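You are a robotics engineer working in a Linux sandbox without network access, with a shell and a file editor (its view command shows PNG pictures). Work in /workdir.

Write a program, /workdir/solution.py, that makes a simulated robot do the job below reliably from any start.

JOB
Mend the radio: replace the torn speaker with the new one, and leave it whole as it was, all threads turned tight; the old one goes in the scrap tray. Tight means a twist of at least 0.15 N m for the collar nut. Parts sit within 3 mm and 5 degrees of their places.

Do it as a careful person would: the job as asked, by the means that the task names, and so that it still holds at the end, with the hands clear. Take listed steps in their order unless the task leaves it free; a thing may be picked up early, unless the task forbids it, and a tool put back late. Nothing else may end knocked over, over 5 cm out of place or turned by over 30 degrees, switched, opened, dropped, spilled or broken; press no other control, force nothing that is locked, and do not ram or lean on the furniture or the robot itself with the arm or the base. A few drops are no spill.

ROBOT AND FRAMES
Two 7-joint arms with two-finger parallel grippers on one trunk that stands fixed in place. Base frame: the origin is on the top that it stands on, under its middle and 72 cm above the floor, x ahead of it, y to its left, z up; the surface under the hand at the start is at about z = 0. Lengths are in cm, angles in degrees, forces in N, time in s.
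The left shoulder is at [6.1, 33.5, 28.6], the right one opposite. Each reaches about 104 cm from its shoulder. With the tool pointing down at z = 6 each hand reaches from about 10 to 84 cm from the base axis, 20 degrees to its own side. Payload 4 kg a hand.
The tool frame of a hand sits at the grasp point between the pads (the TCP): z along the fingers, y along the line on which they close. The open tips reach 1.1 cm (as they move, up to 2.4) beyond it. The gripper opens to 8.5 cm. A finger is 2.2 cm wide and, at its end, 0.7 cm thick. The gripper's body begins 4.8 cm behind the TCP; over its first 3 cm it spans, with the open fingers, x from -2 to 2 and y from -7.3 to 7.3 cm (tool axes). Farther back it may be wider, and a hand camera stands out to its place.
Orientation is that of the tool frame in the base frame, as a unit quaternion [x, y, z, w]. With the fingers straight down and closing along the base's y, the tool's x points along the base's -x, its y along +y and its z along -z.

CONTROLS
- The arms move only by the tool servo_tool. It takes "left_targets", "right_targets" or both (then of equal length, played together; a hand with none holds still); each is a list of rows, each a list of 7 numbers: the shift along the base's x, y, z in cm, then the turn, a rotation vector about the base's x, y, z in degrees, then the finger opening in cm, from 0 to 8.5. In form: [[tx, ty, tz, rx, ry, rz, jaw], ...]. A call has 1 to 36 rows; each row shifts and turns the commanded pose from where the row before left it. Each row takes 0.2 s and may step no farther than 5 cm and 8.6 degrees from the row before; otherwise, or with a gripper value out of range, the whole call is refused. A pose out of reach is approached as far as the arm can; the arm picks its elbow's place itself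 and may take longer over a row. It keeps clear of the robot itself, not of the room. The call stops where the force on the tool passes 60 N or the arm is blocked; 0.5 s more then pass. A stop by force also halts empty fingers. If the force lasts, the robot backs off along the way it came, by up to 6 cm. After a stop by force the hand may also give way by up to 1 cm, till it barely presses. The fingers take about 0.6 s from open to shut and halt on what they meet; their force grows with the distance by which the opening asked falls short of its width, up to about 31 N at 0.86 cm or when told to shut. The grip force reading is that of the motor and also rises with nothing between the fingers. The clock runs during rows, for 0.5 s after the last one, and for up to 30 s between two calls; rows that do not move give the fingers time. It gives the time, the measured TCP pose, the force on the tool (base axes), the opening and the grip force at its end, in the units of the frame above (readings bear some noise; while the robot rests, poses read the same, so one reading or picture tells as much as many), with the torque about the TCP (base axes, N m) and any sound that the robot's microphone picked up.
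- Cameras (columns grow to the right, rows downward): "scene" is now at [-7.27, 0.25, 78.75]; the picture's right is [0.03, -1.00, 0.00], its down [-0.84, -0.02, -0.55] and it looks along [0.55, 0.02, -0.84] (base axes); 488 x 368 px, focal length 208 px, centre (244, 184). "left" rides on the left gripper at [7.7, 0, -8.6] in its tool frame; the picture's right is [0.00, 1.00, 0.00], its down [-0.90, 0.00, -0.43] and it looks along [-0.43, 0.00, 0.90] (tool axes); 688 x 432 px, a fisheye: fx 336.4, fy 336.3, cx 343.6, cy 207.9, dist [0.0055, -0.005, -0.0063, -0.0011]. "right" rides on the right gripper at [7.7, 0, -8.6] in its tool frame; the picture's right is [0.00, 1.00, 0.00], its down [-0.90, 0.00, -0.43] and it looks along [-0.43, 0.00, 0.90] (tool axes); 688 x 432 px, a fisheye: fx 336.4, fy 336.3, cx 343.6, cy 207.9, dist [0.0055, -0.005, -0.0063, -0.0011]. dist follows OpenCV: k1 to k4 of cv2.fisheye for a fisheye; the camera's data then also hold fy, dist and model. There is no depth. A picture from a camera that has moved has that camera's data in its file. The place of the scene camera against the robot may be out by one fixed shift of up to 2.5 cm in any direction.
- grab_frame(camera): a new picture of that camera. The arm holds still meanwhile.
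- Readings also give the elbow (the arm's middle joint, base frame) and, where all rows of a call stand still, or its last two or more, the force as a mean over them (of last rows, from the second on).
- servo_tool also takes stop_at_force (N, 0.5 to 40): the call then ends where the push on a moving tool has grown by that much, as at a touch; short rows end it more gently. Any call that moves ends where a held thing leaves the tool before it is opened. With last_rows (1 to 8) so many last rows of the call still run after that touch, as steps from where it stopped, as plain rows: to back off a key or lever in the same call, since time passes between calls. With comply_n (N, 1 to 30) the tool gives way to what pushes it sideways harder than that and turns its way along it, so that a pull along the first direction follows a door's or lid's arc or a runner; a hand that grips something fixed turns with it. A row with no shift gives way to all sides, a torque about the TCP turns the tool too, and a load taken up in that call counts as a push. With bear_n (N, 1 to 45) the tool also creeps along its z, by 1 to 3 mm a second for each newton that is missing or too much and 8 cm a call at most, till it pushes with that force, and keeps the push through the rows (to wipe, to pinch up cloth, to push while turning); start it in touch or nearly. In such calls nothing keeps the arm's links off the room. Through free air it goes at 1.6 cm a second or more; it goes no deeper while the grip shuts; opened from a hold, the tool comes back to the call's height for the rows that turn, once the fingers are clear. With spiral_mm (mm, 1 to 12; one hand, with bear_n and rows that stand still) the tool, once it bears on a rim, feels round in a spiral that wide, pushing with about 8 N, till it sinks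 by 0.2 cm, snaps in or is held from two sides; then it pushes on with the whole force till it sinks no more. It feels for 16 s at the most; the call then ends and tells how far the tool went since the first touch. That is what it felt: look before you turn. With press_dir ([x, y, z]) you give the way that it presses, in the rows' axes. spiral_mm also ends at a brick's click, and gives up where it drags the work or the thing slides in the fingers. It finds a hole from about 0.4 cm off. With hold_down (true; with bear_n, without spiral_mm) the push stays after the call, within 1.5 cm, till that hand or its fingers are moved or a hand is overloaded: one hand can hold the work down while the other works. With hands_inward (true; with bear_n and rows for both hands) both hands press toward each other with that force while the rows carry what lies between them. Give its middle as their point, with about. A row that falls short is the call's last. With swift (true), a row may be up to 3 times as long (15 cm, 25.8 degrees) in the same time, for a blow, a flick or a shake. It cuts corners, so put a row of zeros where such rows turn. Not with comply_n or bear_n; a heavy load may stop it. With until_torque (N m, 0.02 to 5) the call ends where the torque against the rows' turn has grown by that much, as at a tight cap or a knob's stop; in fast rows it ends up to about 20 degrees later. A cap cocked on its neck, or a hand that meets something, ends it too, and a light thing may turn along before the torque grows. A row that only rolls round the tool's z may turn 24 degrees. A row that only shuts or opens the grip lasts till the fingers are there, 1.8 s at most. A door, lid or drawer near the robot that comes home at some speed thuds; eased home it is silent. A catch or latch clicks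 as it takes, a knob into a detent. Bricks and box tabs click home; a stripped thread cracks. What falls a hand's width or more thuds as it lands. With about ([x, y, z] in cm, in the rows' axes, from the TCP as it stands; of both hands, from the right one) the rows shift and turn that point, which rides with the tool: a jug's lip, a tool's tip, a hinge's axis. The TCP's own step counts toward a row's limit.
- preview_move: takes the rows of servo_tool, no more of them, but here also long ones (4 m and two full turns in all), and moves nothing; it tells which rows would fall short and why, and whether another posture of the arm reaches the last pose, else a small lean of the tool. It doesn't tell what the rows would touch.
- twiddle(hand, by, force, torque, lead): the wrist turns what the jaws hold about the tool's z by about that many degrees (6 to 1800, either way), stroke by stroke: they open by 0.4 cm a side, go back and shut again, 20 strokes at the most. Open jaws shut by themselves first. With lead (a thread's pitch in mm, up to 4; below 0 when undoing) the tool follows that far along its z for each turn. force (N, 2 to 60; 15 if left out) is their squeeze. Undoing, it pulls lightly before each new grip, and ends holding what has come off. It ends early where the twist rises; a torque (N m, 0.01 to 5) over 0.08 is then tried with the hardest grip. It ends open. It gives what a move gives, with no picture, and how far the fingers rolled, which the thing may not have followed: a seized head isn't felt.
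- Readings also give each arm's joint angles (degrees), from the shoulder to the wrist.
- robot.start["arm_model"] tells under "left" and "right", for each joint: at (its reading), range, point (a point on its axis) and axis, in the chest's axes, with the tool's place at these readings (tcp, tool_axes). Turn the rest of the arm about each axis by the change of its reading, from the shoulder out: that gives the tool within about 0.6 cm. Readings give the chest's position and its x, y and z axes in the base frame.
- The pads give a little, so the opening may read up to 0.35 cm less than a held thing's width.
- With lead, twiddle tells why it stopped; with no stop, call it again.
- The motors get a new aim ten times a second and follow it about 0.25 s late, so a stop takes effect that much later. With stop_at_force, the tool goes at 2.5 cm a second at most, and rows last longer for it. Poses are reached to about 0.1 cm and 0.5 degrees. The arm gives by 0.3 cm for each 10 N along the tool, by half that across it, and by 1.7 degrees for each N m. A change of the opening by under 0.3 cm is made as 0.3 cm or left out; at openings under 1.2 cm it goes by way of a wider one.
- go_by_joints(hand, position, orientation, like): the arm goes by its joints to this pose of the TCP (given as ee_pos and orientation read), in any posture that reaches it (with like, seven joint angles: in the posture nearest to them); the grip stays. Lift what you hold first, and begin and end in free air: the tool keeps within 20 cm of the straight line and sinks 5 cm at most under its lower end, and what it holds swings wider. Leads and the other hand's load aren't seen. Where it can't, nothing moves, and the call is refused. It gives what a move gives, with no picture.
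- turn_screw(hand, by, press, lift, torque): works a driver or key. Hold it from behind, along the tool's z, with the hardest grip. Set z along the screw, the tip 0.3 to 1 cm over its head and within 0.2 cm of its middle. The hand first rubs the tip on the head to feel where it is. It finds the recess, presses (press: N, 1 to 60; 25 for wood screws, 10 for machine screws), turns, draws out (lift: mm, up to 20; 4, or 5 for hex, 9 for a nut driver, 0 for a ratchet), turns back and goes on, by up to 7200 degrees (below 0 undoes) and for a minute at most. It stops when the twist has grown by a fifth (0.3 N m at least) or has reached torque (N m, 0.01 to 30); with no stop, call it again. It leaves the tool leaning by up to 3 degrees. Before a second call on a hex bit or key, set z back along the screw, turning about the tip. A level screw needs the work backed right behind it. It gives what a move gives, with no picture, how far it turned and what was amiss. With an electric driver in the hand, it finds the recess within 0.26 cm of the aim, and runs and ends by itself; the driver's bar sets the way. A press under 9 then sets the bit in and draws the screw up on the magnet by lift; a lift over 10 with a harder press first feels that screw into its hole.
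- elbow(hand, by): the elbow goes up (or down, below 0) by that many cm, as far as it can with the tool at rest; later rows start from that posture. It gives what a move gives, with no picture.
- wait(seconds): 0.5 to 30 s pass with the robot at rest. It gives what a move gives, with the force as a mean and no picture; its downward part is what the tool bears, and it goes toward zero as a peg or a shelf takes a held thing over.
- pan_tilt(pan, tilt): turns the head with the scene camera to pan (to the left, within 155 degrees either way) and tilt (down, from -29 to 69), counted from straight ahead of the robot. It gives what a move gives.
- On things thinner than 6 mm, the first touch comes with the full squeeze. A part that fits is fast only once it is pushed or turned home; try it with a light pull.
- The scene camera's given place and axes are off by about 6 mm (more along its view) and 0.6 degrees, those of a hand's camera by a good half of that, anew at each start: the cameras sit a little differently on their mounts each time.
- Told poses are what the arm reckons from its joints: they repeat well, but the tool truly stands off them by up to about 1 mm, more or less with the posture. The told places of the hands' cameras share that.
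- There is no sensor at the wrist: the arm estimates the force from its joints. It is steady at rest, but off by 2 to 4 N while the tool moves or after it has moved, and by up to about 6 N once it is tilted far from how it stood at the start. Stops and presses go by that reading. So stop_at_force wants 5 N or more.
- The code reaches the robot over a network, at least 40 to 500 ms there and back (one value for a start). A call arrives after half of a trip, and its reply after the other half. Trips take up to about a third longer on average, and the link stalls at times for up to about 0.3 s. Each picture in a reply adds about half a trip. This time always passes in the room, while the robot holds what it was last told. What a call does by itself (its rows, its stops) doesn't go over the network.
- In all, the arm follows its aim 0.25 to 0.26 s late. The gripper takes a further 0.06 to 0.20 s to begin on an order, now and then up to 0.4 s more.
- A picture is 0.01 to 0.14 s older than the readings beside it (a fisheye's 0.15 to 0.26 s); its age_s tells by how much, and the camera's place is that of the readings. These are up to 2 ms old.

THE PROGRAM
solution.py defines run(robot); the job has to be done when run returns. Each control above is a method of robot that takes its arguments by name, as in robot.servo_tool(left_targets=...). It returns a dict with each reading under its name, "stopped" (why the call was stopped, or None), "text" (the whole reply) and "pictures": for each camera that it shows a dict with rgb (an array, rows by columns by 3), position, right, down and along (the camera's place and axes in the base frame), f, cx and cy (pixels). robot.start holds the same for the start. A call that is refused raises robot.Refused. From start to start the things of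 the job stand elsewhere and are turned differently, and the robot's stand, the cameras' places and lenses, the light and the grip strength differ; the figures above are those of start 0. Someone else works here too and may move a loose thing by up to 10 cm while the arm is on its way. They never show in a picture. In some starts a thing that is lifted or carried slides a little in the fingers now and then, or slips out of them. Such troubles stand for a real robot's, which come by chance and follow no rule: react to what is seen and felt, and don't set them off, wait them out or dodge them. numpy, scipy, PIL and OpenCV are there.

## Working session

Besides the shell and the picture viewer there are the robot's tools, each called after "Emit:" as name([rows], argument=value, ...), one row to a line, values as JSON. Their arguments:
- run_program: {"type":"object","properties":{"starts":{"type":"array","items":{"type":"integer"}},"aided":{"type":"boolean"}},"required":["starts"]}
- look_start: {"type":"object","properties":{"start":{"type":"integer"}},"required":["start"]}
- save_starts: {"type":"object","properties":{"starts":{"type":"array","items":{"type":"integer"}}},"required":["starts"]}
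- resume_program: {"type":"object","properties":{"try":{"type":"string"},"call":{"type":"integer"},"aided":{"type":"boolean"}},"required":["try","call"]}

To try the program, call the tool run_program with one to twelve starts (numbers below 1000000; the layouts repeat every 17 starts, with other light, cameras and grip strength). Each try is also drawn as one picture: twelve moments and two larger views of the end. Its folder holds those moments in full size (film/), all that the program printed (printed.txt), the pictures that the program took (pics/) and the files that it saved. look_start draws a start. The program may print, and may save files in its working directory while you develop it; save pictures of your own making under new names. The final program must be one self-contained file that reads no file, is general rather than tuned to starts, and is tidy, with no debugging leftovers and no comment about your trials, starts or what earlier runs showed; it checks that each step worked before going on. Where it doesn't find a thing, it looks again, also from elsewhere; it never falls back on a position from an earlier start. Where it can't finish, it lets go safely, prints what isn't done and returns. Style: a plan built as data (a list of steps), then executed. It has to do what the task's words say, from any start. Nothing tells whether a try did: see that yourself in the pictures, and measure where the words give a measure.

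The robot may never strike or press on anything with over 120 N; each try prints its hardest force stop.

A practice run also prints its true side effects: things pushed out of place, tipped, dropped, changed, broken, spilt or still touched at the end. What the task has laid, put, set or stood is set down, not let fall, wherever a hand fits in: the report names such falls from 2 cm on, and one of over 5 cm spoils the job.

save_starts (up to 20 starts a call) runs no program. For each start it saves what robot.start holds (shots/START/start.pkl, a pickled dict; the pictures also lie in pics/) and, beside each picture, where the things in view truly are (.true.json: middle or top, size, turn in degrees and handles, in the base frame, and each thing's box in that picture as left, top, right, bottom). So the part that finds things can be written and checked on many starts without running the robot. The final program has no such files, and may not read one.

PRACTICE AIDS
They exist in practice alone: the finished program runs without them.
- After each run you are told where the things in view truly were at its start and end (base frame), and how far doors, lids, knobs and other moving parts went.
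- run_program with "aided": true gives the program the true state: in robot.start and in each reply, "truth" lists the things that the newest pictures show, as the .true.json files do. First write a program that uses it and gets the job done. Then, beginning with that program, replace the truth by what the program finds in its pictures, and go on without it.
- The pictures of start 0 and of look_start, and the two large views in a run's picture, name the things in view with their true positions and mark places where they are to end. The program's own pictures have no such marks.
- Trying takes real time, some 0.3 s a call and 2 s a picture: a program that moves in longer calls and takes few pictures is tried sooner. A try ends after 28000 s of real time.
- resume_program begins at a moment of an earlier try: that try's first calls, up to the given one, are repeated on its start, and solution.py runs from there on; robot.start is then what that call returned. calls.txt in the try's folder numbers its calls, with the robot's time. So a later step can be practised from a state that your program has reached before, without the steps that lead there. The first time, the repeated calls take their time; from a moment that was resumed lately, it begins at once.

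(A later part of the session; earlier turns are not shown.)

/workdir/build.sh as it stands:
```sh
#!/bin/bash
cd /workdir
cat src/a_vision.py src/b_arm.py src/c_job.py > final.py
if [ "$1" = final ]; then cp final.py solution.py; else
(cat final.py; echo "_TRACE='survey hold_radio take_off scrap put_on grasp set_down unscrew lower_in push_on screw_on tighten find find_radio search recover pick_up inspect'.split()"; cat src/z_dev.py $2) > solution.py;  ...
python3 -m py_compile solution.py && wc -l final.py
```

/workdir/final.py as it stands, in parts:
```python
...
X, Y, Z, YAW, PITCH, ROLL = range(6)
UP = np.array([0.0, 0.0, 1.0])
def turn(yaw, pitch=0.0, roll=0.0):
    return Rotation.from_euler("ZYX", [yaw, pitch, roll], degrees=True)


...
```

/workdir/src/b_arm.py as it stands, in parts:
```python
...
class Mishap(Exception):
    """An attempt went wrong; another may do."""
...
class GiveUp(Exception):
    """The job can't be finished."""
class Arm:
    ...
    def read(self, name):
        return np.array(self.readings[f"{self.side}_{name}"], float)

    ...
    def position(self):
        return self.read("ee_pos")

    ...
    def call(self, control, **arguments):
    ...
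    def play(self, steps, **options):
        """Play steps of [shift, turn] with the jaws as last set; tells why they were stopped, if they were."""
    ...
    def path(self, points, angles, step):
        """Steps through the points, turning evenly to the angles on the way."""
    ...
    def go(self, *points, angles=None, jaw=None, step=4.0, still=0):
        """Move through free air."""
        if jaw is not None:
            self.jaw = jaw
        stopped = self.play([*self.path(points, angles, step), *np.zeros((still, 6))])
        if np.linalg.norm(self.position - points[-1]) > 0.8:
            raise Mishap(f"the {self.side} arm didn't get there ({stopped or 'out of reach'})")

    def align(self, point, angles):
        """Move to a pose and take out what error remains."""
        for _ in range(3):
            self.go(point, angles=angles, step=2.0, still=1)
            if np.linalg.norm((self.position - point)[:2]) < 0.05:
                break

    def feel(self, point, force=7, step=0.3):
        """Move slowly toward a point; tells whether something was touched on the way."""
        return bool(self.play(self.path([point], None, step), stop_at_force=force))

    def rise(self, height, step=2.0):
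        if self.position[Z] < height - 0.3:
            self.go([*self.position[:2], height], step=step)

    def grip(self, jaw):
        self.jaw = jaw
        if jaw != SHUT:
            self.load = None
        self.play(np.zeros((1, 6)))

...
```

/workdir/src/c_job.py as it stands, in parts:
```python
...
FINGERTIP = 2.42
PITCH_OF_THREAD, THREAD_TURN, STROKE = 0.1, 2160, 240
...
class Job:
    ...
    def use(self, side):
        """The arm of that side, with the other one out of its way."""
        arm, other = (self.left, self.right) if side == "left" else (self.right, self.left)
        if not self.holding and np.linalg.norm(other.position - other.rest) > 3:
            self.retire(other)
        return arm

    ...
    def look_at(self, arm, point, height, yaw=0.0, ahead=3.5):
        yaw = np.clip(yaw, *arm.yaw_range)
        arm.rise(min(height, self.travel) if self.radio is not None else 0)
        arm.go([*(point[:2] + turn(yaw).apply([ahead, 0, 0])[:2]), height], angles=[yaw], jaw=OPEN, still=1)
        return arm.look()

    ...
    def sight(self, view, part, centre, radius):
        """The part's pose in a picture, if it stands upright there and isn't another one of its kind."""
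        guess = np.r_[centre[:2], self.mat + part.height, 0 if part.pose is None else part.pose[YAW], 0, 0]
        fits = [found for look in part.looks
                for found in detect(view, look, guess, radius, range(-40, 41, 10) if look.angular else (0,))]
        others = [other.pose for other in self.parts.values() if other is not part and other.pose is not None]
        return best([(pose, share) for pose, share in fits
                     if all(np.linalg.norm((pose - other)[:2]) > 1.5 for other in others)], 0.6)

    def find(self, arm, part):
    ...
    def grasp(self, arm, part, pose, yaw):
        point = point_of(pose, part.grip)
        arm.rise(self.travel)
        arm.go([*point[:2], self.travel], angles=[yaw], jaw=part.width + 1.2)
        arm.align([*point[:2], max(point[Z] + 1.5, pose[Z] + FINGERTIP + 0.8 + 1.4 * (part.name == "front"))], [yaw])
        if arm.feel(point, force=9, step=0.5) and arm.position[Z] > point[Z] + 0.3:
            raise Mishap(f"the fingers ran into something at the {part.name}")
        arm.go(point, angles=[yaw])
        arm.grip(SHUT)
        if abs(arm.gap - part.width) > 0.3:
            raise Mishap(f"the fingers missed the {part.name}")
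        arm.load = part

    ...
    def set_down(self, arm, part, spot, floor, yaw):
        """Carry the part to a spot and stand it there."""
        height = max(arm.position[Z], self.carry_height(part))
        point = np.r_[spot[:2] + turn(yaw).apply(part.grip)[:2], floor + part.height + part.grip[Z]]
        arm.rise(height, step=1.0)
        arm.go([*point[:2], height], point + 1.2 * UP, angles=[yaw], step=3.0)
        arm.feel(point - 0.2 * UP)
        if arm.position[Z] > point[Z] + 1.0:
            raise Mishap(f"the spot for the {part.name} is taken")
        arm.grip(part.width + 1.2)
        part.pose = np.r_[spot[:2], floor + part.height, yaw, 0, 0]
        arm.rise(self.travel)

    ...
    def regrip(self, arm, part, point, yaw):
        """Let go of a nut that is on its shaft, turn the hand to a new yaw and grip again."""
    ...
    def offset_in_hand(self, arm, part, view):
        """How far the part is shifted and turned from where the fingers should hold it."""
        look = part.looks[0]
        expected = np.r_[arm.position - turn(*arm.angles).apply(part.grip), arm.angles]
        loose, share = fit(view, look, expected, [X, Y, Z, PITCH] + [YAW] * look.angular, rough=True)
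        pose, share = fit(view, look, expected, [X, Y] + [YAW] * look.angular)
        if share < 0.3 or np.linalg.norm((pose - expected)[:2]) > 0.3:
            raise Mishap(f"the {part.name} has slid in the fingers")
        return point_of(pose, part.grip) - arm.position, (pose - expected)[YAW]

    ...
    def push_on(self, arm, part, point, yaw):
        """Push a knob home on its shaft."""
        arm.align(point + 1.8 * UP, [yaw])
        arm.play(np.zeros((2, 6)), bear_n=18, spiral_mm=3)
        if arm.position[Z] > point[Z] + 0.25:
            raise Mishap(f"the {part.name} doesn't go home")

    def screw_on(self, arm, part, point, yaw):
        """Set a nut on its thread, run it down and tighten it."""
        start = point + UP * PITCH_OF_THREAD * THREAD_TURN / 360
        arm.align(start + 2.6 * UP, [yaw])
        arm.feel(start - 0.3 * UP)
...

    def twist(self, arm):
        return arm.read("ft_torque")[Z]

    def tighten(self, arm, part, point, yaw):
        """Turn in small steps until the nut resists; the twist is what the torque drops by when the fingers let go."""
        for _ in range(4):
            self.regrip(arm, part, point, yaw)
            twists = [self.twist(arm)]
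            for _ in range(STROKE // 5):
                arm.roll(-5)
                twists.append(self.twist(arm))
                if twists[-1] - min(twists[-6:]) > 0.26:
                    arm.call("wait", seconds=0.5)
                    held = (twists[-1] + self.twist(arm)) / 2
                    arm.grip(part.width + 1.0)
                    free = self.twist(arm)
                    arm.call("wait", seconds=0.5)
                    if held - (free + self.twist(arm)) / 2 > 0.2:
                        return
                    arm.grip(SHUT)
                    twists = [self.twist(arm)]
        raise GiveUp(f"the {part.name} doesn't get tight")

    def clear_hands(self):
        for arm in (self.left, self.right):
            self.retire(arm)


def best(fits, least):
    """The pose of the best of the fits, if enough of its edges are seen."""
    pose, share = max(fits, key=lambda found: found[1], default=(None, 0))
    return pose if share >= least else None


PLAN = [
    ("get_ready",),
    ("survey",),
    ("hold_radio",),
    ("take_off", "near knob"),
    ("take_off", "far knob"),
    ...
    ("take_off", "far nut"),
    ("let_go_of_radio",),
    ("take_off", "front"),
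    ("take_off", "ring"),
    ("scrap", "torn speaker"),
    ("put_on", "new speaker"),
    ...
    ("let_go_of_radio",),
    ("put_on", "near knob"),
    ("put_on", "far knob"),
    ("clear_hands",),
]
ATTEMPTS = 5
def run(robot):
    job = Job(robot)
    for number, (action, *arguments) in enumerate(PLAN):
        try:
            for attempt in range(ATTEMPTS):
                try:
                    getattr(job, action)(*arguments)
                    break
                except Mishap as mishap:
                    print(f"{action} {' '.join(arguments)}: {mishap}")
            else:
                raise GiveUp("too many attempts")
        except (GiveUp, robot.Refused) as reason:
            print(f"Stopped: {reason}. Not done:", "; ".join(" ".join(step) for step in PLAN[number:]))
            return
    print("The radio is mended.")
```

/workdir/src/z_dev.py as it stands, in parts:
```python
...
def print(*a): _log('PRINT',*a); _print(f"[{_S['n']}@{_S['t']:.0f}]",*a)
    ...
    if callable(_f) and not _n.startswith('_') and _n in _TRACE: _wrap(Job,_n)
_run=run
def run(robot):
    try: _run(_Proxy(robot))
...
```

```bash
cd /workdir && python3 - <<'EOF'
import re
s=open('src/b_arm.py').read()
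s=s.replace('''        stopped = self.play([*self.path(points, angles, step), *np.zeros((still, 6))])
        if np.linalg.norm(self.position - points[-1]) > 0.8:
            raise Mishap(f"the {self.side} arm didn't get there ({stopped or 'out of reach'})")
''','''        for way in (points, points[-1:]):
            stopped = self.play([*self.path(way, angles, step), *np.zeros((still, 6))])
            if np.linalg.norm(self.position - points[-1]) < 0.6:
                return
            if stopped:
                break
        raise Mishap(f"the {self.side} arm didn't get there ({stopped or 'out of reach'})")
''')
open('src/b_arm.py','w').write(s)
s=open('src/c_job.py').read()
a=s.index('    def twist(self, arm):'); b=s.index('    def clear_hands')
s=s[:a]+'''    def tighten(self, arm, part, point, yaw):
        self.regrip(arm, part, point, yaw)
        for _ in range(4):
            stopped = arm.call("twiddle", hand=arm.side, by=240, force=20, torque=0.27, lead=10 * PITCH_OF_THREAD)
            if stopped and "rose to the torque" in stopped:
                return
        raise GiveUp(f"the {part.name} doesn't get tight")

'''+s[b:]
s=s.replace('''        arm.align(point + 1.8 * UP, [yaw])
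        arm.play(np.zeros((2, 6)), bear_n=18, spiral_mm=3)
        if arm.position[Z] > point[Z] + 0.25:
            raise Mishap(f"the {part.name} doesn't go home")
''','''        arm.align(point + 1.8 * UP, [yaw])
        arm.feel(point - 0.3 * UP, force=10)
        for _ in range(3):
            on_rim = {"spiral_mm": 2} if arm.position[Z] > point[Z] + 0.7 else {}
            if "snap" not in str(arm.readings.get("heard")):
                arm.play(np.zeros((6, 6)), bear_n=20, **on_rim)
        if "snap" not in str(arm.readings.get("heard")):
            raise Mishap(f"the {part.name} doesn't go home")
''')
s=s.replace('''    ("let_go_of_radio",),
    ("put_on", "near knob"),
    ("put_on", "far knob"),
''','''    ("put_on", "near knob"),
    ("put_on", "far knob"),
    ("let_go_of_radio",),
''')
s=s.replace('''        return best([(pose, share) for pose, share in fits
                     if all(np.linalg.norm((pose - other)[:2]) > 1.5 for other in others)], 0.6)''','''        return best([(pose, share) for pose, share in fits
                     if all(np.linalg.norm((pose - other)[:2]) > 1.5 for other in others)
                     and np.any(abs(turn(self.radio[YAW]).inv().apply((pose - self.radio)[:3])[:2]) > [6, 9.7])], 0.6)''')
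s=s.replace('''        if share < 0.3 or np.linalg.norm''','''        if share < 0.1 or np.linalg.norm''')
s=s.replace('''        arm.align([*point[:2], max(point[Z] + 1.5''','''        if arm.feel([*point[:2], max(point[Z] + 2, pose[Z] + FINGERTIP + 1.3 + 1.4 * (part.name == "front"))], 12, 0.5):
            raise Mishap(f"the fingers ran into something above the {part.name}")
        arm.align([*point[:2], max(point[Z] + 1.5''')
s=s.replace('''        arm.grip(part.width + 1.2)
        part.pose = None''','''        arm.grip(max(arm.gap, part.width + 1.2))
        part.pose = None''')
s=s.replace('''            print(f"Stopped: {reason}. Not done:", "; ".join(" ".join(step) for step in PLAN[number:]))''','''            print(f"Stopped: {reason}. Not done from step {number}")''')
open('src/c_job.py','w').write(s)
s=open('src/z_dev.py').read()
s=s.replace('''_run=run
''','''import json as _json
def _dump(job):
    L=lambda v: None if v is None else np.round(v,3).tolist()
    return _json.dumps(dict(radio=L(job.radio),tray=L(job.tray),closed=job.closed,holding=job.holding,mounts=[L(job.left.mount),L(job.right.mount)],jaws=[job.left.jaw,job.right.jaw],parts={n:L(p.pose) for n,p in job.parts.items()}))
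def _restore(job,d):
    A=lambda v: None if v is None else np.array(v,float)
    job.radio,job.tray,job.closed,job.holding=A(d['radio']),A(d['tray']),d['closed'],d['holding']
    job.left.mount,job.right.mount=map(A,d['mounts']); job.left.jaw,job.right.jaw=d['jaws']
    for n,v in d['parts'].items(): job.parts[n].pose=A(v)
_ST=open('states.txt','w')
def _step(name):
    f=getattr(Job,name)
    def g(job,*a):
        _ST.write(f"{_S['n']}|{name}|{'|'.join(a)}|{_dump(job)}\\n"); _ST.flush()
        return f(job,*a)
    setattr(Job,name,g)
for _n in {p[0] for p in PLAN}: _step(_n)
_run=run
''')
open('src/z_dev.py','w').write(s)
EOF
cat > dev/x2.py <<'EOF'

_att=Job.attempt
def attempt(self,part,action):
    try: _att(self,part,action)
    except Slipped:
        arm=self.use(part.side); p=arm.position.copy(); print('slip at',p); arm.rise(self.travel)
        for d,h,y in (((0,0),22,-10),((0,-5),17,-45),((-4,-2),17,-10)):
            try: self.look_at(arm,p+[*d,0],h,y)
            except Mishap as e: print(e)
        raise
Job.attempt=attempt
EOF
./build.sh dev dev/x2.py
```

```text
767 final.py
```

Emit:
run_program(starts=[3,4,6,8,9,10,11,12,13,14,15,16], aided=true)

```text
start 3: the program ran to its end; ended at 497 s after 302 calls; force stops 0; side effects: none; picture: runs/019_start3/film.png
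truly, at the start (base frame, cm): new speaker middle [43.8, 33.5, 2.7], turned 16.0 degrees; radio front middle [42.0, 17.0, 6.5], turned -90.0 degrees; collar nut middle [39.4, 11.4, 6.8], turned -90.0 degrees; radio knob middle [39.4, 11.4, 8.6], turned -90.0 degrees; collar nut middle [44.6, 11.4, 6.8], turned -90.0 degrees; radio knob middle [44.6, 11.4, 8.6], turned -90.0 degrees; scrap tray top [46.5, -13.0, 1.6], turned -90.0 degrees; scrap tray middle [46.5, -13.0, 2.6], turned -90.0 degrees; radio case middle [42.4, 17.0, 5.1], turned -90.0 degrees; teal work mat middle [38.0, 17.0, 0.6], turned -90.0 degrees; glue tube middle [63.0, 45.0, 4.2], turned -90.0 degrees; radio leaflet middle [67.5, 17.0, 13.3], turned -90.0 degrees; paste jar middle [63.0, 54.0, 3.6], turned -90.0 degrees; flux bottle middle [73.5, 42.7, 4.7], turned -90.0 degrees; supplies mat middle [68.0, 49.5, 0.6], turned -90.0 degrees
truly, at the end (base frame, cm): new speaker middle [43.8, 33.5, 2.7], turned 16.0 degrees; speaker ring middle [49.6, 0.3, 1.7], turned -105.0 degrees; radio front middle [28.4, 22.8, 2.3], turned -90.0 degrees; collar nut middle [30.6, 2.8, 1.8], turned 60.0 degrees; radio knob middle [30.5, 9.9, 2.2], turned -90.0 degrees; collar nut middle [36.2, -1.3, 1.8], turned 61.0 degrees; radio knob middle [42.0, 1.4, 2.2], turned -90.0 degrees; torn speaker middle [39.3, 22.6, 4.0], turned 167.0 degrees; scrap tray top [46.5, -13.0, 1.6], turned -90.0 degrees; radio case middle [42.4, 16.8, 5.1], turned -90.0 degrees; teal work mat middle [38.0, 17.0, 0.6], turned -90.0 degrees; glue tube middle [63.0, 45.0, 4.2], turned -90.0 degrees; radio leaflet middle [67.5, 17.0, 13.3], turned -90.0 degrees; paste jar middle [63.0, 54.0, 3.6], turned -90.0 degrees; blue cloth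 middle [27.3, 66.9, 2.1], its own corners [[34.6, 75.7, 0.1], [23.8, 73.7, 0.1], [21.6, 57.8, 0.1], [39.1, 67.4, 1.5]], 22% lying open; supplies mat middle [68.0, 49.5, 0.6], turned -90.0 degrees
[227@409] slip at [42.08 20.81 12.57]
[234@415] scrap torn speaker: the torn speaker slipped out
[251@436] scrap torn speaker: the right arm didn't get there (out of reach)
[268@456] scrap torn speaker: the right arm didn't get there (out of reach)
[285@476] scrap torn speaker: the right arm didn't get there (out of reach)
[302@497] scrap torn speaker: the right arm didn't get there (out of reach)
[302@497] Stopped: too many attempts. Not done from step 10

start 4: the program ran to its end; ended at 1078 s after 487 calls; force stops 0; side effects: none; picture: runs/019_start4/film.png
truly, at the start (base frame, cm): new speaker middle [50.1, 34.4, 2.7], turned -136.0 degrees; radio front middle [42.0, 17.0, 6.5], turned -90.0 degrees; collar nut middle [39.4, 11.4, 6.8], turned -90.0 degrees; radio knob middle [39.4, 11.4, 8.6], turned -90.0 degrees; collar nut middle [44.6, 11.4, 6.8], turned -90.0 degrees; radio knob middle [44.6, 11.4, 8.6], turned -90.0 degrees; scrap tray top [46.5, -13.0, 1.6], turned -90.0 degrees; glue tube middle [63.0, 45.0, 4.2], turned -90.0 degrees; radio case middle [42.4, 17.0, 5.1], turned -90.0 degrees; paste jar middle [63.0, 54.0, 3.6], turned -90.0 degrees; scrap tray middle [46.5, -13.0, 2.6], turned -90.0 degrees; teal work mat middle [38.0, 17.0, 0.6], turned -90.0 degrees; supplies mat middle [68.0, 49.5, 0.6], turned -90.0 degrees; solder tube middle [73.5, 49.5, 4.7], turned -90.0 degrees; flux bottle middle [73.5, 42.7, 4.7], turned -90.0 degrees; contact spray can middle [73.5, 56.3, 6.2], turned -90.0 degrees
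truly, at the end (base frame, cm): radio front middle [42.2, 16.9, 6.5], turned -91.0 degrees; collar nut middle [39.4, 11.3, 6.8], turned 46.0 degrees; radio knob middle [39.4, 11.3, 8.6], turned -91.0 degrees; collar nut middle [44.6, 11.2, 6.8], turned 47.0 degrees; radio knob middle [44.6, 11.2, 8.6], turned -91.0 degrees; torn speaker middle [46.5, -13.0, 3.1], turned -91.0 degrees; scrap tray top [46.5, -13.0, 1.6], turned -90.0 degrees; scrap tray middle [46.5, -13.0, 2.6], turned -90.0 degrees; glue tube middle [63.0, 45.0, 4.2], turned -90.0 degrees; paste jar middle [63.0, 54.0, 3.6], turned -90.0 degrees; radio case middle [42.5, 16.9, 5.1], turned -91.0 degrees; blue cloth middle [27.3, 66.9, 2.1], its own corners [[34.6, 75.7, 0.1], [23.8, 73.7, 0.1], [21.6, 57.8, 0.1], [39.1, 67.4, 1.5]], 22% lying open; teal work mat middle [38.0, 17.0, 0.6], turned -90.0 degrees; supplies mat middle [68.0, 49.5, 0.6], turned -90.0 degrees; flux bottle middle [73.5, 42.7, 4.7], turned -90.0 degrees; solder tube middle [73.5, 49.5, 4.7], turned -90.0 degrees
[288@615] put_on front: the fingers missed the front
[487@1078] The radio is mended.

start 6: the program ran to its end; ended at 904 s after 463 calls; force stops 0; side effects: none; picture: runs/019_start6/film.png
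truly, at the start (base frame, cm): new speaker middle [38.0, 34.1, 2.7], turned -23.0 degrees; radio front middle [42.0, 17.0, 6.5], turned -90.0 degrees; collar nut middle [39.4, 11.4, 6.8], turned -90.0 degrees; radio knob middle [39.4, 11.4, 8.6], turned -90.0 degrees; collar nut middle [44.6, 11.4, 6.8], turned -90.0 degrees; radio knob middle [44.6, 11.4, 8.6], turned -90.0 degrees; scrap tray top [46.5, -13.0, 1.6], turned -90.0 degrees; glue tube middle [63.0, 45.0, 4.2], turned -90.0 degrees; scrap tray middle [46.5, -13.0, 2.6], turned -90.0 degrees; radio case middle [42.4, 17.0, 5.1], turned -90.0 degrees; paste jar middle [63.0, 54.0, 3.6], turned -90.0 degrees; teal work mat middle [38.0, 17.0, 0.6], turned -90.0 degrees; flux bottle middle [73.5, 42.7, 4.7], turned -90.0 degrees; solder tube middle [73.5, 49.5, 4.7], turned -90.0 degrees; supplies mat middle [68.0, 49.5, 0.6], turned -90.0 degrees; contact spray can middle [73.5, 56.3, 6.2], turned -90.0 degrees
truly, at the end (base frame, cm): radio front middle [42.1, 16.9, 6.5], turned -91.0 degrees; collar nut middle [39.3, 11.3, 6.8], turned 47.0 degrees; radio knob middle [39.3, 11.3, 8.6], turned -90.0 degrees; collar nut middle [44.5, 11.2, 6.8], turned 47.0 degrees; radio knob middle [44.5, 11.2, 8.6], turned -91.0 degrees; torn speaker middle [46.5, -13.0, 3.1], turned -90.0 degrees; scrap tray top [46.5, -13.0, 1.6], turned -90.0 degrees; scrap tray middle [46.5, -13.0, 2.6], turned -90.0 degrees; glue tube middle [63.0, 45.0, 4.2], turned -90.0 degrees; paste jar middle [63.0, 54.0, 3.6], turned -90.0 degrees; radio case middle [42.4, 16.8, 5.1], turned -91.0 degrees; blue cloth middle [27.3, 66.9, 2.1], its own corners [[34.6, 75.7, 0.1], [23.8, 73.7, 0.1], [21.6, 57.8, 0.1], [39.1, 67.4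, 1.5]], 22% lying open; teal work mat middle [38.0, 17.0, 0.6], turned -90.0 degrees; supplies mat middle [68.0, 49.5, 0.6], turned -90.0 degrees; flux bottle middle [73.5, 42.7, 4.7], turned -90.0 degrees; solder tube middle [73.5, 49.5, 4.7], turned -90.0 degrees
[463@904] The radio is mended.

start 8: the program ran to its end; ended at 879 s after 465 calls; force stops 0; side effects: none; picture: runs/019_start8/film.png
truly, at the start (base frame, cm): new speaker middle [41.8, 31.0, 2.7], turned -151.0 degrees; radio front middle [42.0, 17.0, 6.5], turned -90.0 degrees; collar nut middle [39.4, 11.4, 6.8], turned -90.0 degrees; radio knob middle [39.4, 11.4, 8.6], turned -90.0 degrees; collar nut middle [44.6, 11.4, 6.8], turned -90.0 degrees; radio knob middle [44.6, 11.4, 8.6], turned -90.0 degrees; scrap tray top [46.5, -13.0, 1.6], turned -90.0 degrees; scrap tray middle [46.5, -13.0, 2.6], turned -90.0 degrees; radio case middle [42.4, 17.0, 5.1], turned -90.0 degrees; teal work mat middle [38.0, 17.0, 0.6], turned -90.0 degrees; glue tube middle [63.0, 45.0, 4.2], turned -90.0 degrees; radio leaflet middle [66.9, 15.4, 13.3], turned -91.0 degrees; paste jar middle [63.0, 54.0, 3.6], turned -90.0 degrees; flux bottle middle [73.5, 42.7, 4.7], turned -90.0 degrees; supplies mat middle [68.0, 49.5, 0.6], turned -90.0 degrees
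truly, at the end (base frame, cm): radio front middle [41.9, 16.6, 6.5], turned -88.0 degrees; collar nut middle [39.5, 11.0, 6.8], turned 48.0 degrees; radio knob middle [39.5, 11.0, 8.6], turned -90.0 degrees; collar nut middle [44.7, 11.2, 6.8], turned 49.0 degrees; radio knob middle [44.7, 11.2, 8.6], turned -90.0 degrees; torn speaker middle [46.5, -13.0, 3.1], turned -89.0 degrees; scrap tray top [46.5, -13.1, 1.6], turned -90.0 degrees; scrap tray middle [46.5, -13.1, 2.6], turned -90.0 degrees; glue tube middle [63.0, 45.0, 4.2], turned -90.0 degrees; paste jar middle [63.0, 54.0, 3.6], turned -90.0 degrees; radio case middle [42.2, 16.7, 5.1], turned -88.0 degrees; blue cloth middle [27.3, 66.9, 2.1], its own corners [[34.6, 75.7, 0.1], [23.8, 73.7, 0.1], [21.6, 57.8, 0.1], [39.1, 67.4, 1.5]], 22% lying open; teal work mat middle [38.0, 16.9, 0.6], turned -90.0 degrees; supplies mat middle [68.0, 49.5, 0.6], turned -90.0 degrees; flux bottle middle [73.5, 42.7, 4.7], turned -90.0 degrees; solder tube middle [73.5, 49.5, 4.7], turned -90.0 degrees
[465@879] The radio is mended.

start 9: the program ran to its end; ended at 855 s after 470 calls; force stops 0; side effects: none; picture: runs/019_start9/film.png
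truly, at the start (base frame, cm): new speaker middle [46.1, 31.1, 2.7], turned 157.0 degrees; radio front middle [42.0, 17.0, 6.5], turned -90.0 degrees; collar nut middle [39.4, 11.4, 6.8], turned -90.0 degrees; radio knob middle [39.4, 11.4, 8.6], turned -90.0 degrees; collar nut middle [44.6, 11.4, 6.8], turned -90.0 degrees; radio knob middle [44.6, 11.4, 8.6], turned -90.0 degrees; scrap tray top [46.5, -13.0, 1.6], turned -90.0 degrees; scrap tray middle [46.5, -13.0, 2.6], turned -90.0 degrees; glue tube middle [63.0, 45.0, 4.2], turned -90.0 degrees; radio case middle [42.4, 17.0, 5.1], turned -90.0 degrees; paste jar middle [63.0, 54.0, 3.6], turned -90.0 degrees; radio leaflet middle [67.5, 16.8, 13.3], turned -90.0 degrees; teal work mat middle [38.0, 17.0, 0.6], turned -90.0 degrees
truly, at the end (base frame, cm): radio front middle [42.3, 16.7, 6.5], turned -90.0 degrees; collar nut middle [39.7, 11.2, 6.8], turned 47.0 degrees; radio knob middle [39.7, 11.2, 8.6], turned -90.0 degrees; collar nut middle [44.9, 11.2, 6.8], turned 50.0 degrees; radio knob middle [44.9, 11.2, 8.6], turned -90.0 degrees; torn speaker middle [46.7, -13.0, 3.1], turned -89.0 degrees; scrap tray top [46.5, -13.0, 1.6], turned -90.0 degrees; scrap tray middle [46.5, -13.0, 2.6], turned -90.0 degrees; glue tube middle [63.0, 45.0, 4.2], turned -90.0 degrees; paste jar middle [63.0, 54.0, 3.6], turned -90.0 degrees; radio case middle [42.6, 16.8, 5.1], turned -90.0 degrees; blue cloth middle [27.3, 66.9, 2.1], its own corners [[34.6, 75.7, 0.1], [23.8, 73.7, 0.1], [21.6, 57.8, 0.1], [39.1, 67.4, 1.5]], 22% lying open; teal work mat middle [38.0, 17.0, 0.6], turned -90.0 degrees; supplies mat middle [68.0, 49.5, 0.6], turned -90.0 degrees; flux bottle middle [73.5, 42.7, 4.7],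 turned -90.0 degrees; solder tube middle [73.5, 49.5, 4.7], turned -90.0 degrees
[470@855] The radio is mended.

start 10: the program ran to its end; ended at 937 s after 468 calls; force stops 0; side effects: none; picture: runs/019_start10/film.png
truly, at the start (base frame, cm): new speaker middle [51.0, 30.5, 2.7], turned -165.0 degrees; radio front middle [42.0, 17.0, 6.5], turned -90.0 degrees; collar nut middle [39.4, 11.4, 6.8], turned -90.0 degrees; radio knob middle [39.4, 11.4, 8.6], turned -90.0 degrees; collar nut middle [44.6, 11.4, 6.8], turned -90.0 degrees; radio knob middle [44.6, 11.4, 8.6], turned -90.0 degrees; scrap tray top [46.5, -13.0, 1.6], turned -90.0 degrees; scrap tray middle [46.5, -13.0, 2.6], turned -90.0 degrees; radio case middle [42.4, 17.0, 5.1], turned -90.0 degrees; teal work mat middle [38.0, 17.0, 0.6], turned -90.0 degrees; radio leaflet middle [67.5, 17.0, 13.3], turned -90.0 degrees; glue tube middle [63.0, 45.0, 4.2], turned -90.0 degrees; paste jar middle [63.0, 54.0, 3.6], turned -90.0 degrees; flux bottle middle [73.5, 42.7, 4.7], turned -90.0 degrees
truly, at the end (base frame, cm): radio front middle [42.3, 16.9, 6.5], turned -89.0 degrees; collar nut middle [39.8, 11.4, 6.8], turned 47.0 degrees; radio knob middle [39.8, 11.4, 8.6], turned -90.0 degrees; collar nut middle [45.0, 11.4, 6.8], turned 47.0 degrees; radio knob middle [45.0, 11.4, 8.6], turned -90.0 degrees; torn speaker middle [46.7, -13.0, 3.1], turned -89.0 degrees; scrap tray top [46.5, -13.0, 1.6], turned -90.0 degrees; scrap tray middle [46.5, -13.0, 2.6], turned -90.0 degrees; glue tube middle [63.0, 45.0, 4.2], turned -90.0 degrees; paste jar middle [63.0, 54.0, 3.6], turned -90.0 degrees; radio case middle [42.6, 17.0, 5.1], turned -89.0 degrees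; blue cloth middle [27.3, 66.9, 2.1], its own corners [[34.6, 75.7, 0.1], [23.8, 73.7, 0.1], [21.6, 57.8, 0.1], [39.1, 67.4, 1.5]], 22% lying open; teal work mat middle [38.0, 17.0, 0.6], turned -90.0 degrees; supplies mat middle [68.0, 49.5, 0.6], turned -90.0 degrees; solder tube middle [73.5, 49.5, 4.7], turned -90.0 degrees; contact spray can middle [73.5, 56.3, 6.2], turned -90.0 degrees
[468@937] The radio is mended.

start 11: the program ran to its end; ended at 849 s after 464 calls; force stops 0; side effects: none; picture: runs/019_start11/film.png
truly, at the start (base frame, cm): new speaker middle [48.9, 32.3, 2.7], turned -99.0 degrees; radio front middle [42.0, 17.0, 6.5], turned -90.0 degrees; collar nut middle [39.4, 11.4, 6.8], turned -90.0 degrees; radio knob middle [39.4, 11.4, 8.6], turned -90.0 degrees; collar nut middle [44.6, 11.4, 6.8], turned -90.0 degrees; radio knob middle [44.6, 11.4, 8.6], turned -90.0 degrees; scrap tray top [46.5, -13.0, 1.6], turned -90.0 degrees; scrap tray middle [46.5, -13.0, 2.6], turned -90.0 degrees; glue tube middle [63.0, 45.0, 4.2], turned -90.0 degrees; paste jar middle [63.0, 54.0, 3.6], turned -90.0 degrees; radio case middle [42.4, 17.0, 5.1], turned -90.0 degrees; flux bottle middle [73.5, 42.7, 4.7], turned -90.0 degrees; radio leaflet middle [66.9, 15.6, 13.3], turned -89.0 degrees; solder tube middle [73.5, 49.5, 4.7], turned -90.0 degrees; supplies mat middle [68.0, 49.5, 0.6], turned -90.0 degrees; teal work mat middle [38.0, 17.0, 0.6], turned -90.0 degrees
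truly, at the end (base frame, cm): radio front middle [42.0, 16.9, 6.5], turned -91.0 degrees; collar nut middle [39.4, 11.4, 6.8], turned 33.0 degrees; radio knob middle [39.4, 11.4, 8.6], turned -91.0 degrees; collar nut middle [44.6, 11.3, 6.8], turned 58.0 degrees; radio knob middle [44.6, 11.3, 8.6], turned -91.0 degrees; torn speaker middle [46.5, -12.9, 3.1], turned -91.0 degrees; scrap tray top [46.5, -13.0, 1.6], turned -90.0 degrees; scrap tray middle [46.5, -13.0, 2.6], turned -90.0 degrees; glue tube middle [63.0, 45.0, 4.2], turned -90.0 degrees; paste jar middle [63.0, 54.0, 3.6], turned -90.0 degrees; radio case middle [42.4, 16.9, 5.1], turned -91.0 degrees; blue cloth middle [27.3, 66.9, 2.1], its own corners [[34.6, 75.7, 0.1], [23.8, 73.7, 0.1], [21.6, 57.8, 0.1], [39.1, 67.4, 1.5]], 22% lying open; teal work mat middle [38.0, 17.0, 0.6], turned -90.0 degrees; supplies mat middle [68.0, 49.5, 0.6], turned -90.0 degrees; flux bottle middle [73.5, 42.7, 4.7], turned -90.0 degrees; solder tube middle [73.5, 49.5, 4.7], turned -90.0 degrees
[464@849] The radio is mended.

start 12: the program ran to its end; ended at 888 s after 484 calls; force stops 0; side effects: none; picture: runs/019_start12/film.png
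truly, at the start (base frame, cm): new speaker middle [43.8, 32.3, 2.7], turned -100.0 degrees; radio front middle [42.0, 17.0, 6.5], turned -90.0 degrees; collar nut middle [39.4, 11.4, 6.8], turned -90.0 degrees; radio knob middle [39.4, 11.4, 8.6], turned -90.0 degrees; collar nut middle [44.6, 11.4, 6.8], turned -90.0 degrees; radio knob middle [44.6, 11.4, 8.6], turned -90.0 degrees; scrap tray top [46.5, -13.0, 1.6], turned -90.0 degrees; glue tube middle [63.0, 45.0, 4.2], turned -90.0 degrees; scrap tray middle [46.5, -13.0, 2.6], turned -90.0 degrees; paste jar middle [63.0, 54.0, 3.6], turned -90.0 degrees; radio case middle [42.4, 17.0, 5.1], turned -90.0 degrees; teal work mat middle [38.0, 17.0, 0.6], turned -90.0 degrees; supplies mat middle [68.0, 49.5, 0.6], turned -90.0 degrees; flux bottle middle [73.5, 42.7, 4.7], turned -90.0 degrees; radio leaflet middle [67.4, 16.2, 13.3], turned -90.0 degrees; solder tube middle [73.5, 49.5, 4.7], turned -90.0 degrees
truly, at the end (base frame, cm): radio front middle [42.1, 17.0, 6.5], turned -90.0 degrees; collar nut middle [39.6, 11.4, 6.8], turned 92.0 degrees; radio knob middle [39.6, 11.4, 8.6], turned -90.0 degrees; collar nut middle [44.8, 11.4, 6.8], turned 47.0 degrees; radio knob middle [44.8, 11.4, 8.6], turned -90.0 degrees; torn speaker middle [46.7, -12.8, 3.1], turned -89.0 degrees; scrap tray top [46.5, -13.0, 1.6], turned -90.0 degrees; scrap tray middle [46.5, -13.0, 2.6], turned -90.0 degrees; glue tube middle [63.0, 45.0, 4.2], turned -90.0 degrees; paste jar middle [63.0, 54.0, 3.6], turned -90.0 degrees; radio case middle [42.5, 17.0, 5.1], turned -90.0 degrees; blue cloth middle [27.3, 66.9, 2.1], its own corners [[34.6, 75.7, 0.1], [23.8, 73.7, 0.1], [21.6, 57.8, 0.1], [39.1, 67.4, 1.5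]], 22% lying open; teal work mat middle [38.0, 17.0, 0.6], turned -90.0 degrees; supplies mat middle [68.0, 49.5, 0.6], turned -90.0 degrees; flux bottle middle [73.5, 42.7, 4.7], turned -90.0 degrees; solder tube middle [73.5, 49.5, 4.7], turned -90.0 degrees
[309@539] put_on near nut: the fingers missed the near nut
[484@888] The radio is mended.

start 13: the program ran to its end; ended at 871 s after 474 calls; force stops 0; side effects: none; picture: runs/019_start13/film.png
truly, at the start (base frame, cm): new speaker middle [49.3, 35.2, 2.7], turned -4.0 degrees; radio front middle [42.0, 17.0, 6.5], turned -90.0 degrees; collar nut middle [39.4, 11.4, 6.8], turned -90.0 degrees; radio knob middle [39.4, 11.4, 8.6], turned -90.0 degrees; collar nut middle [44.6, 11.4, 6.8], turned -90.0 degrees; radio knob middle [44.6, 11.4, 8.6], turned -90.0 degrees; scrap tray top [46.5, -13.0, 1.6], turned -90.0 degrees; scrap tray middle [46.5, -13.0, 2.6], turned -90.0 degrees; radio case middle [42.4, 17.0, 5.1], turned -90.0 degrees; glue tube middle [63.0, 45.0, 4.2], turned -90.0 degrees; paste jar middle [63.0, 54.0, 3.6], turned -90.0 degrees; teal work mat middle [38.0, 17.0, 0.6], turned -90.0 degrees; radio leaflet middle [66.5, 16.1, 13.3], turned -89.0 degrees; supplies mat middle [68.0, 49.5, 0.6], turned -90.0 degrees; solder tube middle [73.5, 49.5, 4.7], turned -90.0 degrees; blue cloth middle [27.3, 66.9, 2.1], its own corners [[34.6, 75.7, 0.1], [23.8, 73.7, 0.1], [21.6, 57.8, 0.1], [39.1, 67.4, 1.5]], 22% lying open
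truly, at the end (base frame, cm): radio front middle [42.2, 16.9, 6.5], turned -90.0 degrees; collar nut middle [39.6, 11.2, 6.8], turned 48.0 degrees; radio knob middle [39.6, 11.2, 8.6], turned -90.0 degrees; collar nut middle [44.8, 11.2, 6.8], turned 47.0 degrees; radio knob middle [44.8, 11.2, 8.6], turned -91.0 degrees; torn speaker middle [46.5, -13.2, 3.1], turned -90.0 degrees; scrap tray top [46.5, -13.0, 1.6], turned -90.0 degrees; scrap tray middle [46.5, -13.0, 2.6], turned -90.0 degrees; glue tube middle [63.0, 45.0, 4.2], turned -90.0 degrees; paste jar middle [63.0, 54.0, 3.6], turned -90.0 degrees; radio case middle [42.5, 16.8, 5.1], turned -90.0 degrees; blue cloth middle [27.3, 66.9, 2.1], its own corners [[34.6, 75.7, 0.1], [23.8, 73.7, 0.1], [21.6, 57.8, 0.1], [39.1, 67.4, 1.5]], 22% lying open; teal work mat middle [38.0, 17.0, 0.6], turned -90.0 degrees; supplies mat middle [68.0, 49.5, 0.6], turned -90.0 degrees; flux bottle middle [73.5, 42.7, 4.7], turned -90.0 degrees; solder tube middle [73.5, 49.5, 4.7], turned -90.0 degrees
[474@871] The radio is mended.

start 14: the program ran to its end; ended at 852 s after 468 calls; force stops 0; side effects: none; picture: runs/019_start14/film.png
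truly, at the start (base frame, cm): new speaker middle [39.5, 36.7, 2.7], turned -78.0 degrees; radio front middle [42.0, 17.0, 6.5], turned -90.0 degrees; collar nut middle [39.4, 11.4, 6.8], turned -90.0 degrees; radio knob middle [39.4, 11.4, 8.6], turned -90.0 degrees; collar nut middle [44.6, 11.4, 6.8], turned -90.0 degrees; radio knob middle [44.6, 11.4, 8.6], turned -90.0 degrees; scrap tray top [46.5, -13.0, 1.6], turned -90.0 degrees; scrap tray middle [46.5, -13.0, 2.6], turned -90.0 degrees; radio case middle [42.4, 17.0, 5.1], turned -90.0 degrees; teal work mat middle [38.0, 17.0, 0.6], turned -90.0 degrees; glue tube middle [63.0, 45.0, 4.2], turned -90.0 degrees; paste jar middle [63.0, 54.0, 3.6], turned -90.0 degrees; radio leaflet middle [67.5, 17.0, 13.3], turned -90.0 degrees; blue cloth middle [27.3, 66.9, 2.1], its own corners [[34.6, 75.7, 0.1], [23.8, 73.7, 0.1], [21.6, 57.8, 0.1], [39.1, 67.4, 1.5]], 22% lying open; supplies mat middle [68.0, 49.5, 0.6], turned -90.0 degrees; solder tube middle [73.5, 49.5, 4.7], turned -90.0 degrees
truly, at the end (base frame, cm): radio front middle [42.3, 16.9, 6.5], turned -90.0 degrees; collar nut middle [39.7, 11.3, 6.8], turned 46.0 degrees; radio knob middle [39.7, 11.3, 8.6], turned -91.0 degrees; collar nut middle [44.9, 11.3, 6.8], turned 48.0 degrees; radio knob middle [44.9, 11.3, 8.6], turned -91.0 degrees; torn speaker middle [46.5, -12.9, 3.1], turned -89.0 degrees; scrap tray top [46.5, -13.0, 1.6], turned -90.0 degrees; scrap tray middle [46.5, -13.0, 2.6], turned -90.0 degrees; glue tube middle [63.0, 45.0, 4.2], turned -90.0 degrees; paste jar middle [63.0, 54.0, 3.6], turned -90.0 degrees; radio case middle [42.6, 16.9, 5.1], turned -90.0 degrees; blue cloth middle [27.3, 66.9, 2.1], its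 own corners [[34.6, 75.7, 0.1], [23.8, 73.7, 0.1], [21.6, 57.8, 0.1], [39.1, 67.4, 1.5]], 22% lying open; teal work mat middle [38.0, 17.0, 0.6], turned -90.0 degrees; supplies mat middle [68.0, 49.5, 0.6], turned -90.0 degrees; flux bottle middle [73.5, 42.7, 4.7], turned -90.0 degrees; solder tube middle [73.5, 49.5, 4.7], turned -90.0 degrees
[468@852] The radio is mended.

start 15: the program ran to its end; ended at 846 s after 462 calls; force stops 0; side effects: none; picture: runs/019_start15/film.png
truly, at the start (base frame, cm): new speaker middle [52.7, 31.6, 2.7], turned 48.0 degrees; radio front middle [42.0, 17.0, 6.5], turned -90.0 degrees; collar nut middle [39.4, 11.4, 6.8], turned -90.0 degrees; radio knob middle [39.4, 11.4, 8.6], turned -90.0 degrees; collar nut middle [44.6, 11.4, 6.8], turned -90.0 degrees; radio knob middle [44.6, 11.4, 8.6], turned -90.0 degrees; scrap tray top [46.5, -13.0, 1.6], turned -90.0 degrees; glue tube middle [63.0, 45.0, 4.2], turned -90.0 degrees; paste jar middle [63.0, 54.0, 3.6], turned -90.0 degrees; flux bottle middle [73.5, 42.7, 4.7], turned -90.0 degrees; supplies mat middle [68.0, 49.5, 0.6], turned -90.0 degrees; radio leaflet middle [67.5, 17.0, 13.3], turned -90.0 degrees; solder tube middle [73.5, 49.5, 4.7], turned -90.0 degrees; contact spray can middle [73.5, 56.3, 6.2], turned -90.0 degrees; radio case middle [42.4, 17.0, 5.1], turned -90.0 degrees; teal work mat middle [38.0, 17.0, 0.6], turned -90.0 degrees
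truly, at the end (base frame, cm): radio front middle [42.2, 16.7, 6.5], turned -91.0 degrees; collar nut middle [39.4, 11.1, 6.8], turned 50.0 degrees; radio knob middle [39.4, 11.1, 8.6], turned -90.0 degrees; collar nut middle [44.6, 11.1, 6.8], turned 45.0 degrees; radio knob middle [44.6, 11.1, 8.6], turned -90.0 degrees; torn speaker middle [46.6, -13.1, 3.1], turned -90.0 degrees; scrap tray top [46.5, -13.1, 1.6], turned -90.0 degrees; scrap tray middle [46.5, -13.1, 2.6], turned -90.0 degrees; glue tube middle [63.0, 45.0, 4.2], turned -90.0 degrees; paste jar middle [63.0, 54.0, 3.6], turned -90.0 degrees; radio case middle [42.5, 16.7, 5.1], turned -91.0 degrees; blue cloth middle [27.3, 66.9, 2.1], its own corners [[34.6, 75.7, 0.1], [23.8, 73.7, 0.1], [21.6, 57.8, 0.1], [39.1, 67.4, 1.5]], 22% lying open; teal work mat middle [38.0, 16.9, 0.6], turned -90.0 degrees; supplies mat middle [68.0, 49.5, 0.6], turned -90.0 degrees; flux bottle middle [73.5, 42.7, 4.7], turned -90.0 degrees; solder tube middle [73.5, 49.5, 4.7], turned -90.0 degrees
[462@846] The radio is mended.

start 16: the program ran to its end; ended at 1071 s after 486 calls; force stops 0; side effects: none; picture: runs/019_start16/film.png
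truly, at the start (base frame, cm): new speaker middle [52.3, 24.0, 2.7], turned -3.0 degrees; radio front middle [42.0, 17.0, 6.5], turned -90.0 degrees; collar nut middle [39.4, 11.4, 6.8], turned -90.0 degrees; radio knob middle [39.4, 11.4, 8.6], turned -90.0 degrees; collar nut middle [44.6, 11.4, 6.8], turned -90.0 degrees; radio knob middle [44.6, 11.4, 8.6], turned -90.0 degrees; scrap tray top [46.5, -13.0, 1.6], turned -90.0 degrees; glue tube middle [63.0, 45.0, 4.2], turned -90.0 degrees; paste jar middle [63.0, 54.0, 3.6], turned -90.0 degrees; contact spray can middle [73.5, 56.3, 6.2], turned -90.0 degrees; solder tube middle [73.5, 49.5, 4.7], turned -90.0 degrees; supplies mat middle [68.0, 49.5, 0.6], turned -90.0 degrees; flux bottle middle [73.5, 42.7, 4.7], turned -90.0 degrees; scrap tray middle [46.5, -13.0, 2.6], turned -90.0 degrees; service tray middle [62.0, 76.0, 1.5], turned -90.0 degrees; radio case middle [42.4, 17.0, 5.1], turned -90.0 degrees
truly, at the end (base frame, cm): radio front middle [42.0, 16.9, 6.5], turned -91.0 degrees; collar nut middle [39.3, 11.4, 6.8], turned 48.0 degrees; radio knob middle [39.3, 11.4, 8.6], turned -90.0 degrees; collar nut middle [44.5, 11.3, 6.8], turned -72.0 degrees; radio knob middle [44.5, 11.3, 8.6], turned -92.0 degrees; torn speaker middle [46.5, -12.9, 3.1], turned -90.0 degrees; scrap tray top [46.5, -13.0, 1.6], turned -90.0 degrees; scrap tray middle [46.5, -13.0, 2.6], turned -90.0 degrees; glue tube middle [63.0, 45.0, 4.2], turned -90.0 degrees; paste jar middle [63.0, 54.0, 3.6], turned -90.0 degrees; radio case middle [42.4, 16.9, 5.1], turned -91.0 degrees; blue cloth middle [27.3, 66.9, 2.1], its own corners [[34.6, 75.7, 0.1], [23.8, 73.7, 0.1], [21.6, 57.8, 0.1], [39.1, 67.4,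 1.5]], 22% lying open; teal work mat middle [38.0, 17.0, 0.6], turned -90.0 degrees; supplies mat middle [68.0, 49.5, 0.6], turned -90.0 degrees; flux bottle middle [73.5, 42.7, 4.7], turned -90.0 degrees; solder tube middle [73.5, 49.5, 4.7], turned -90.0 degrees
[486@1071] The radio is mended.
```

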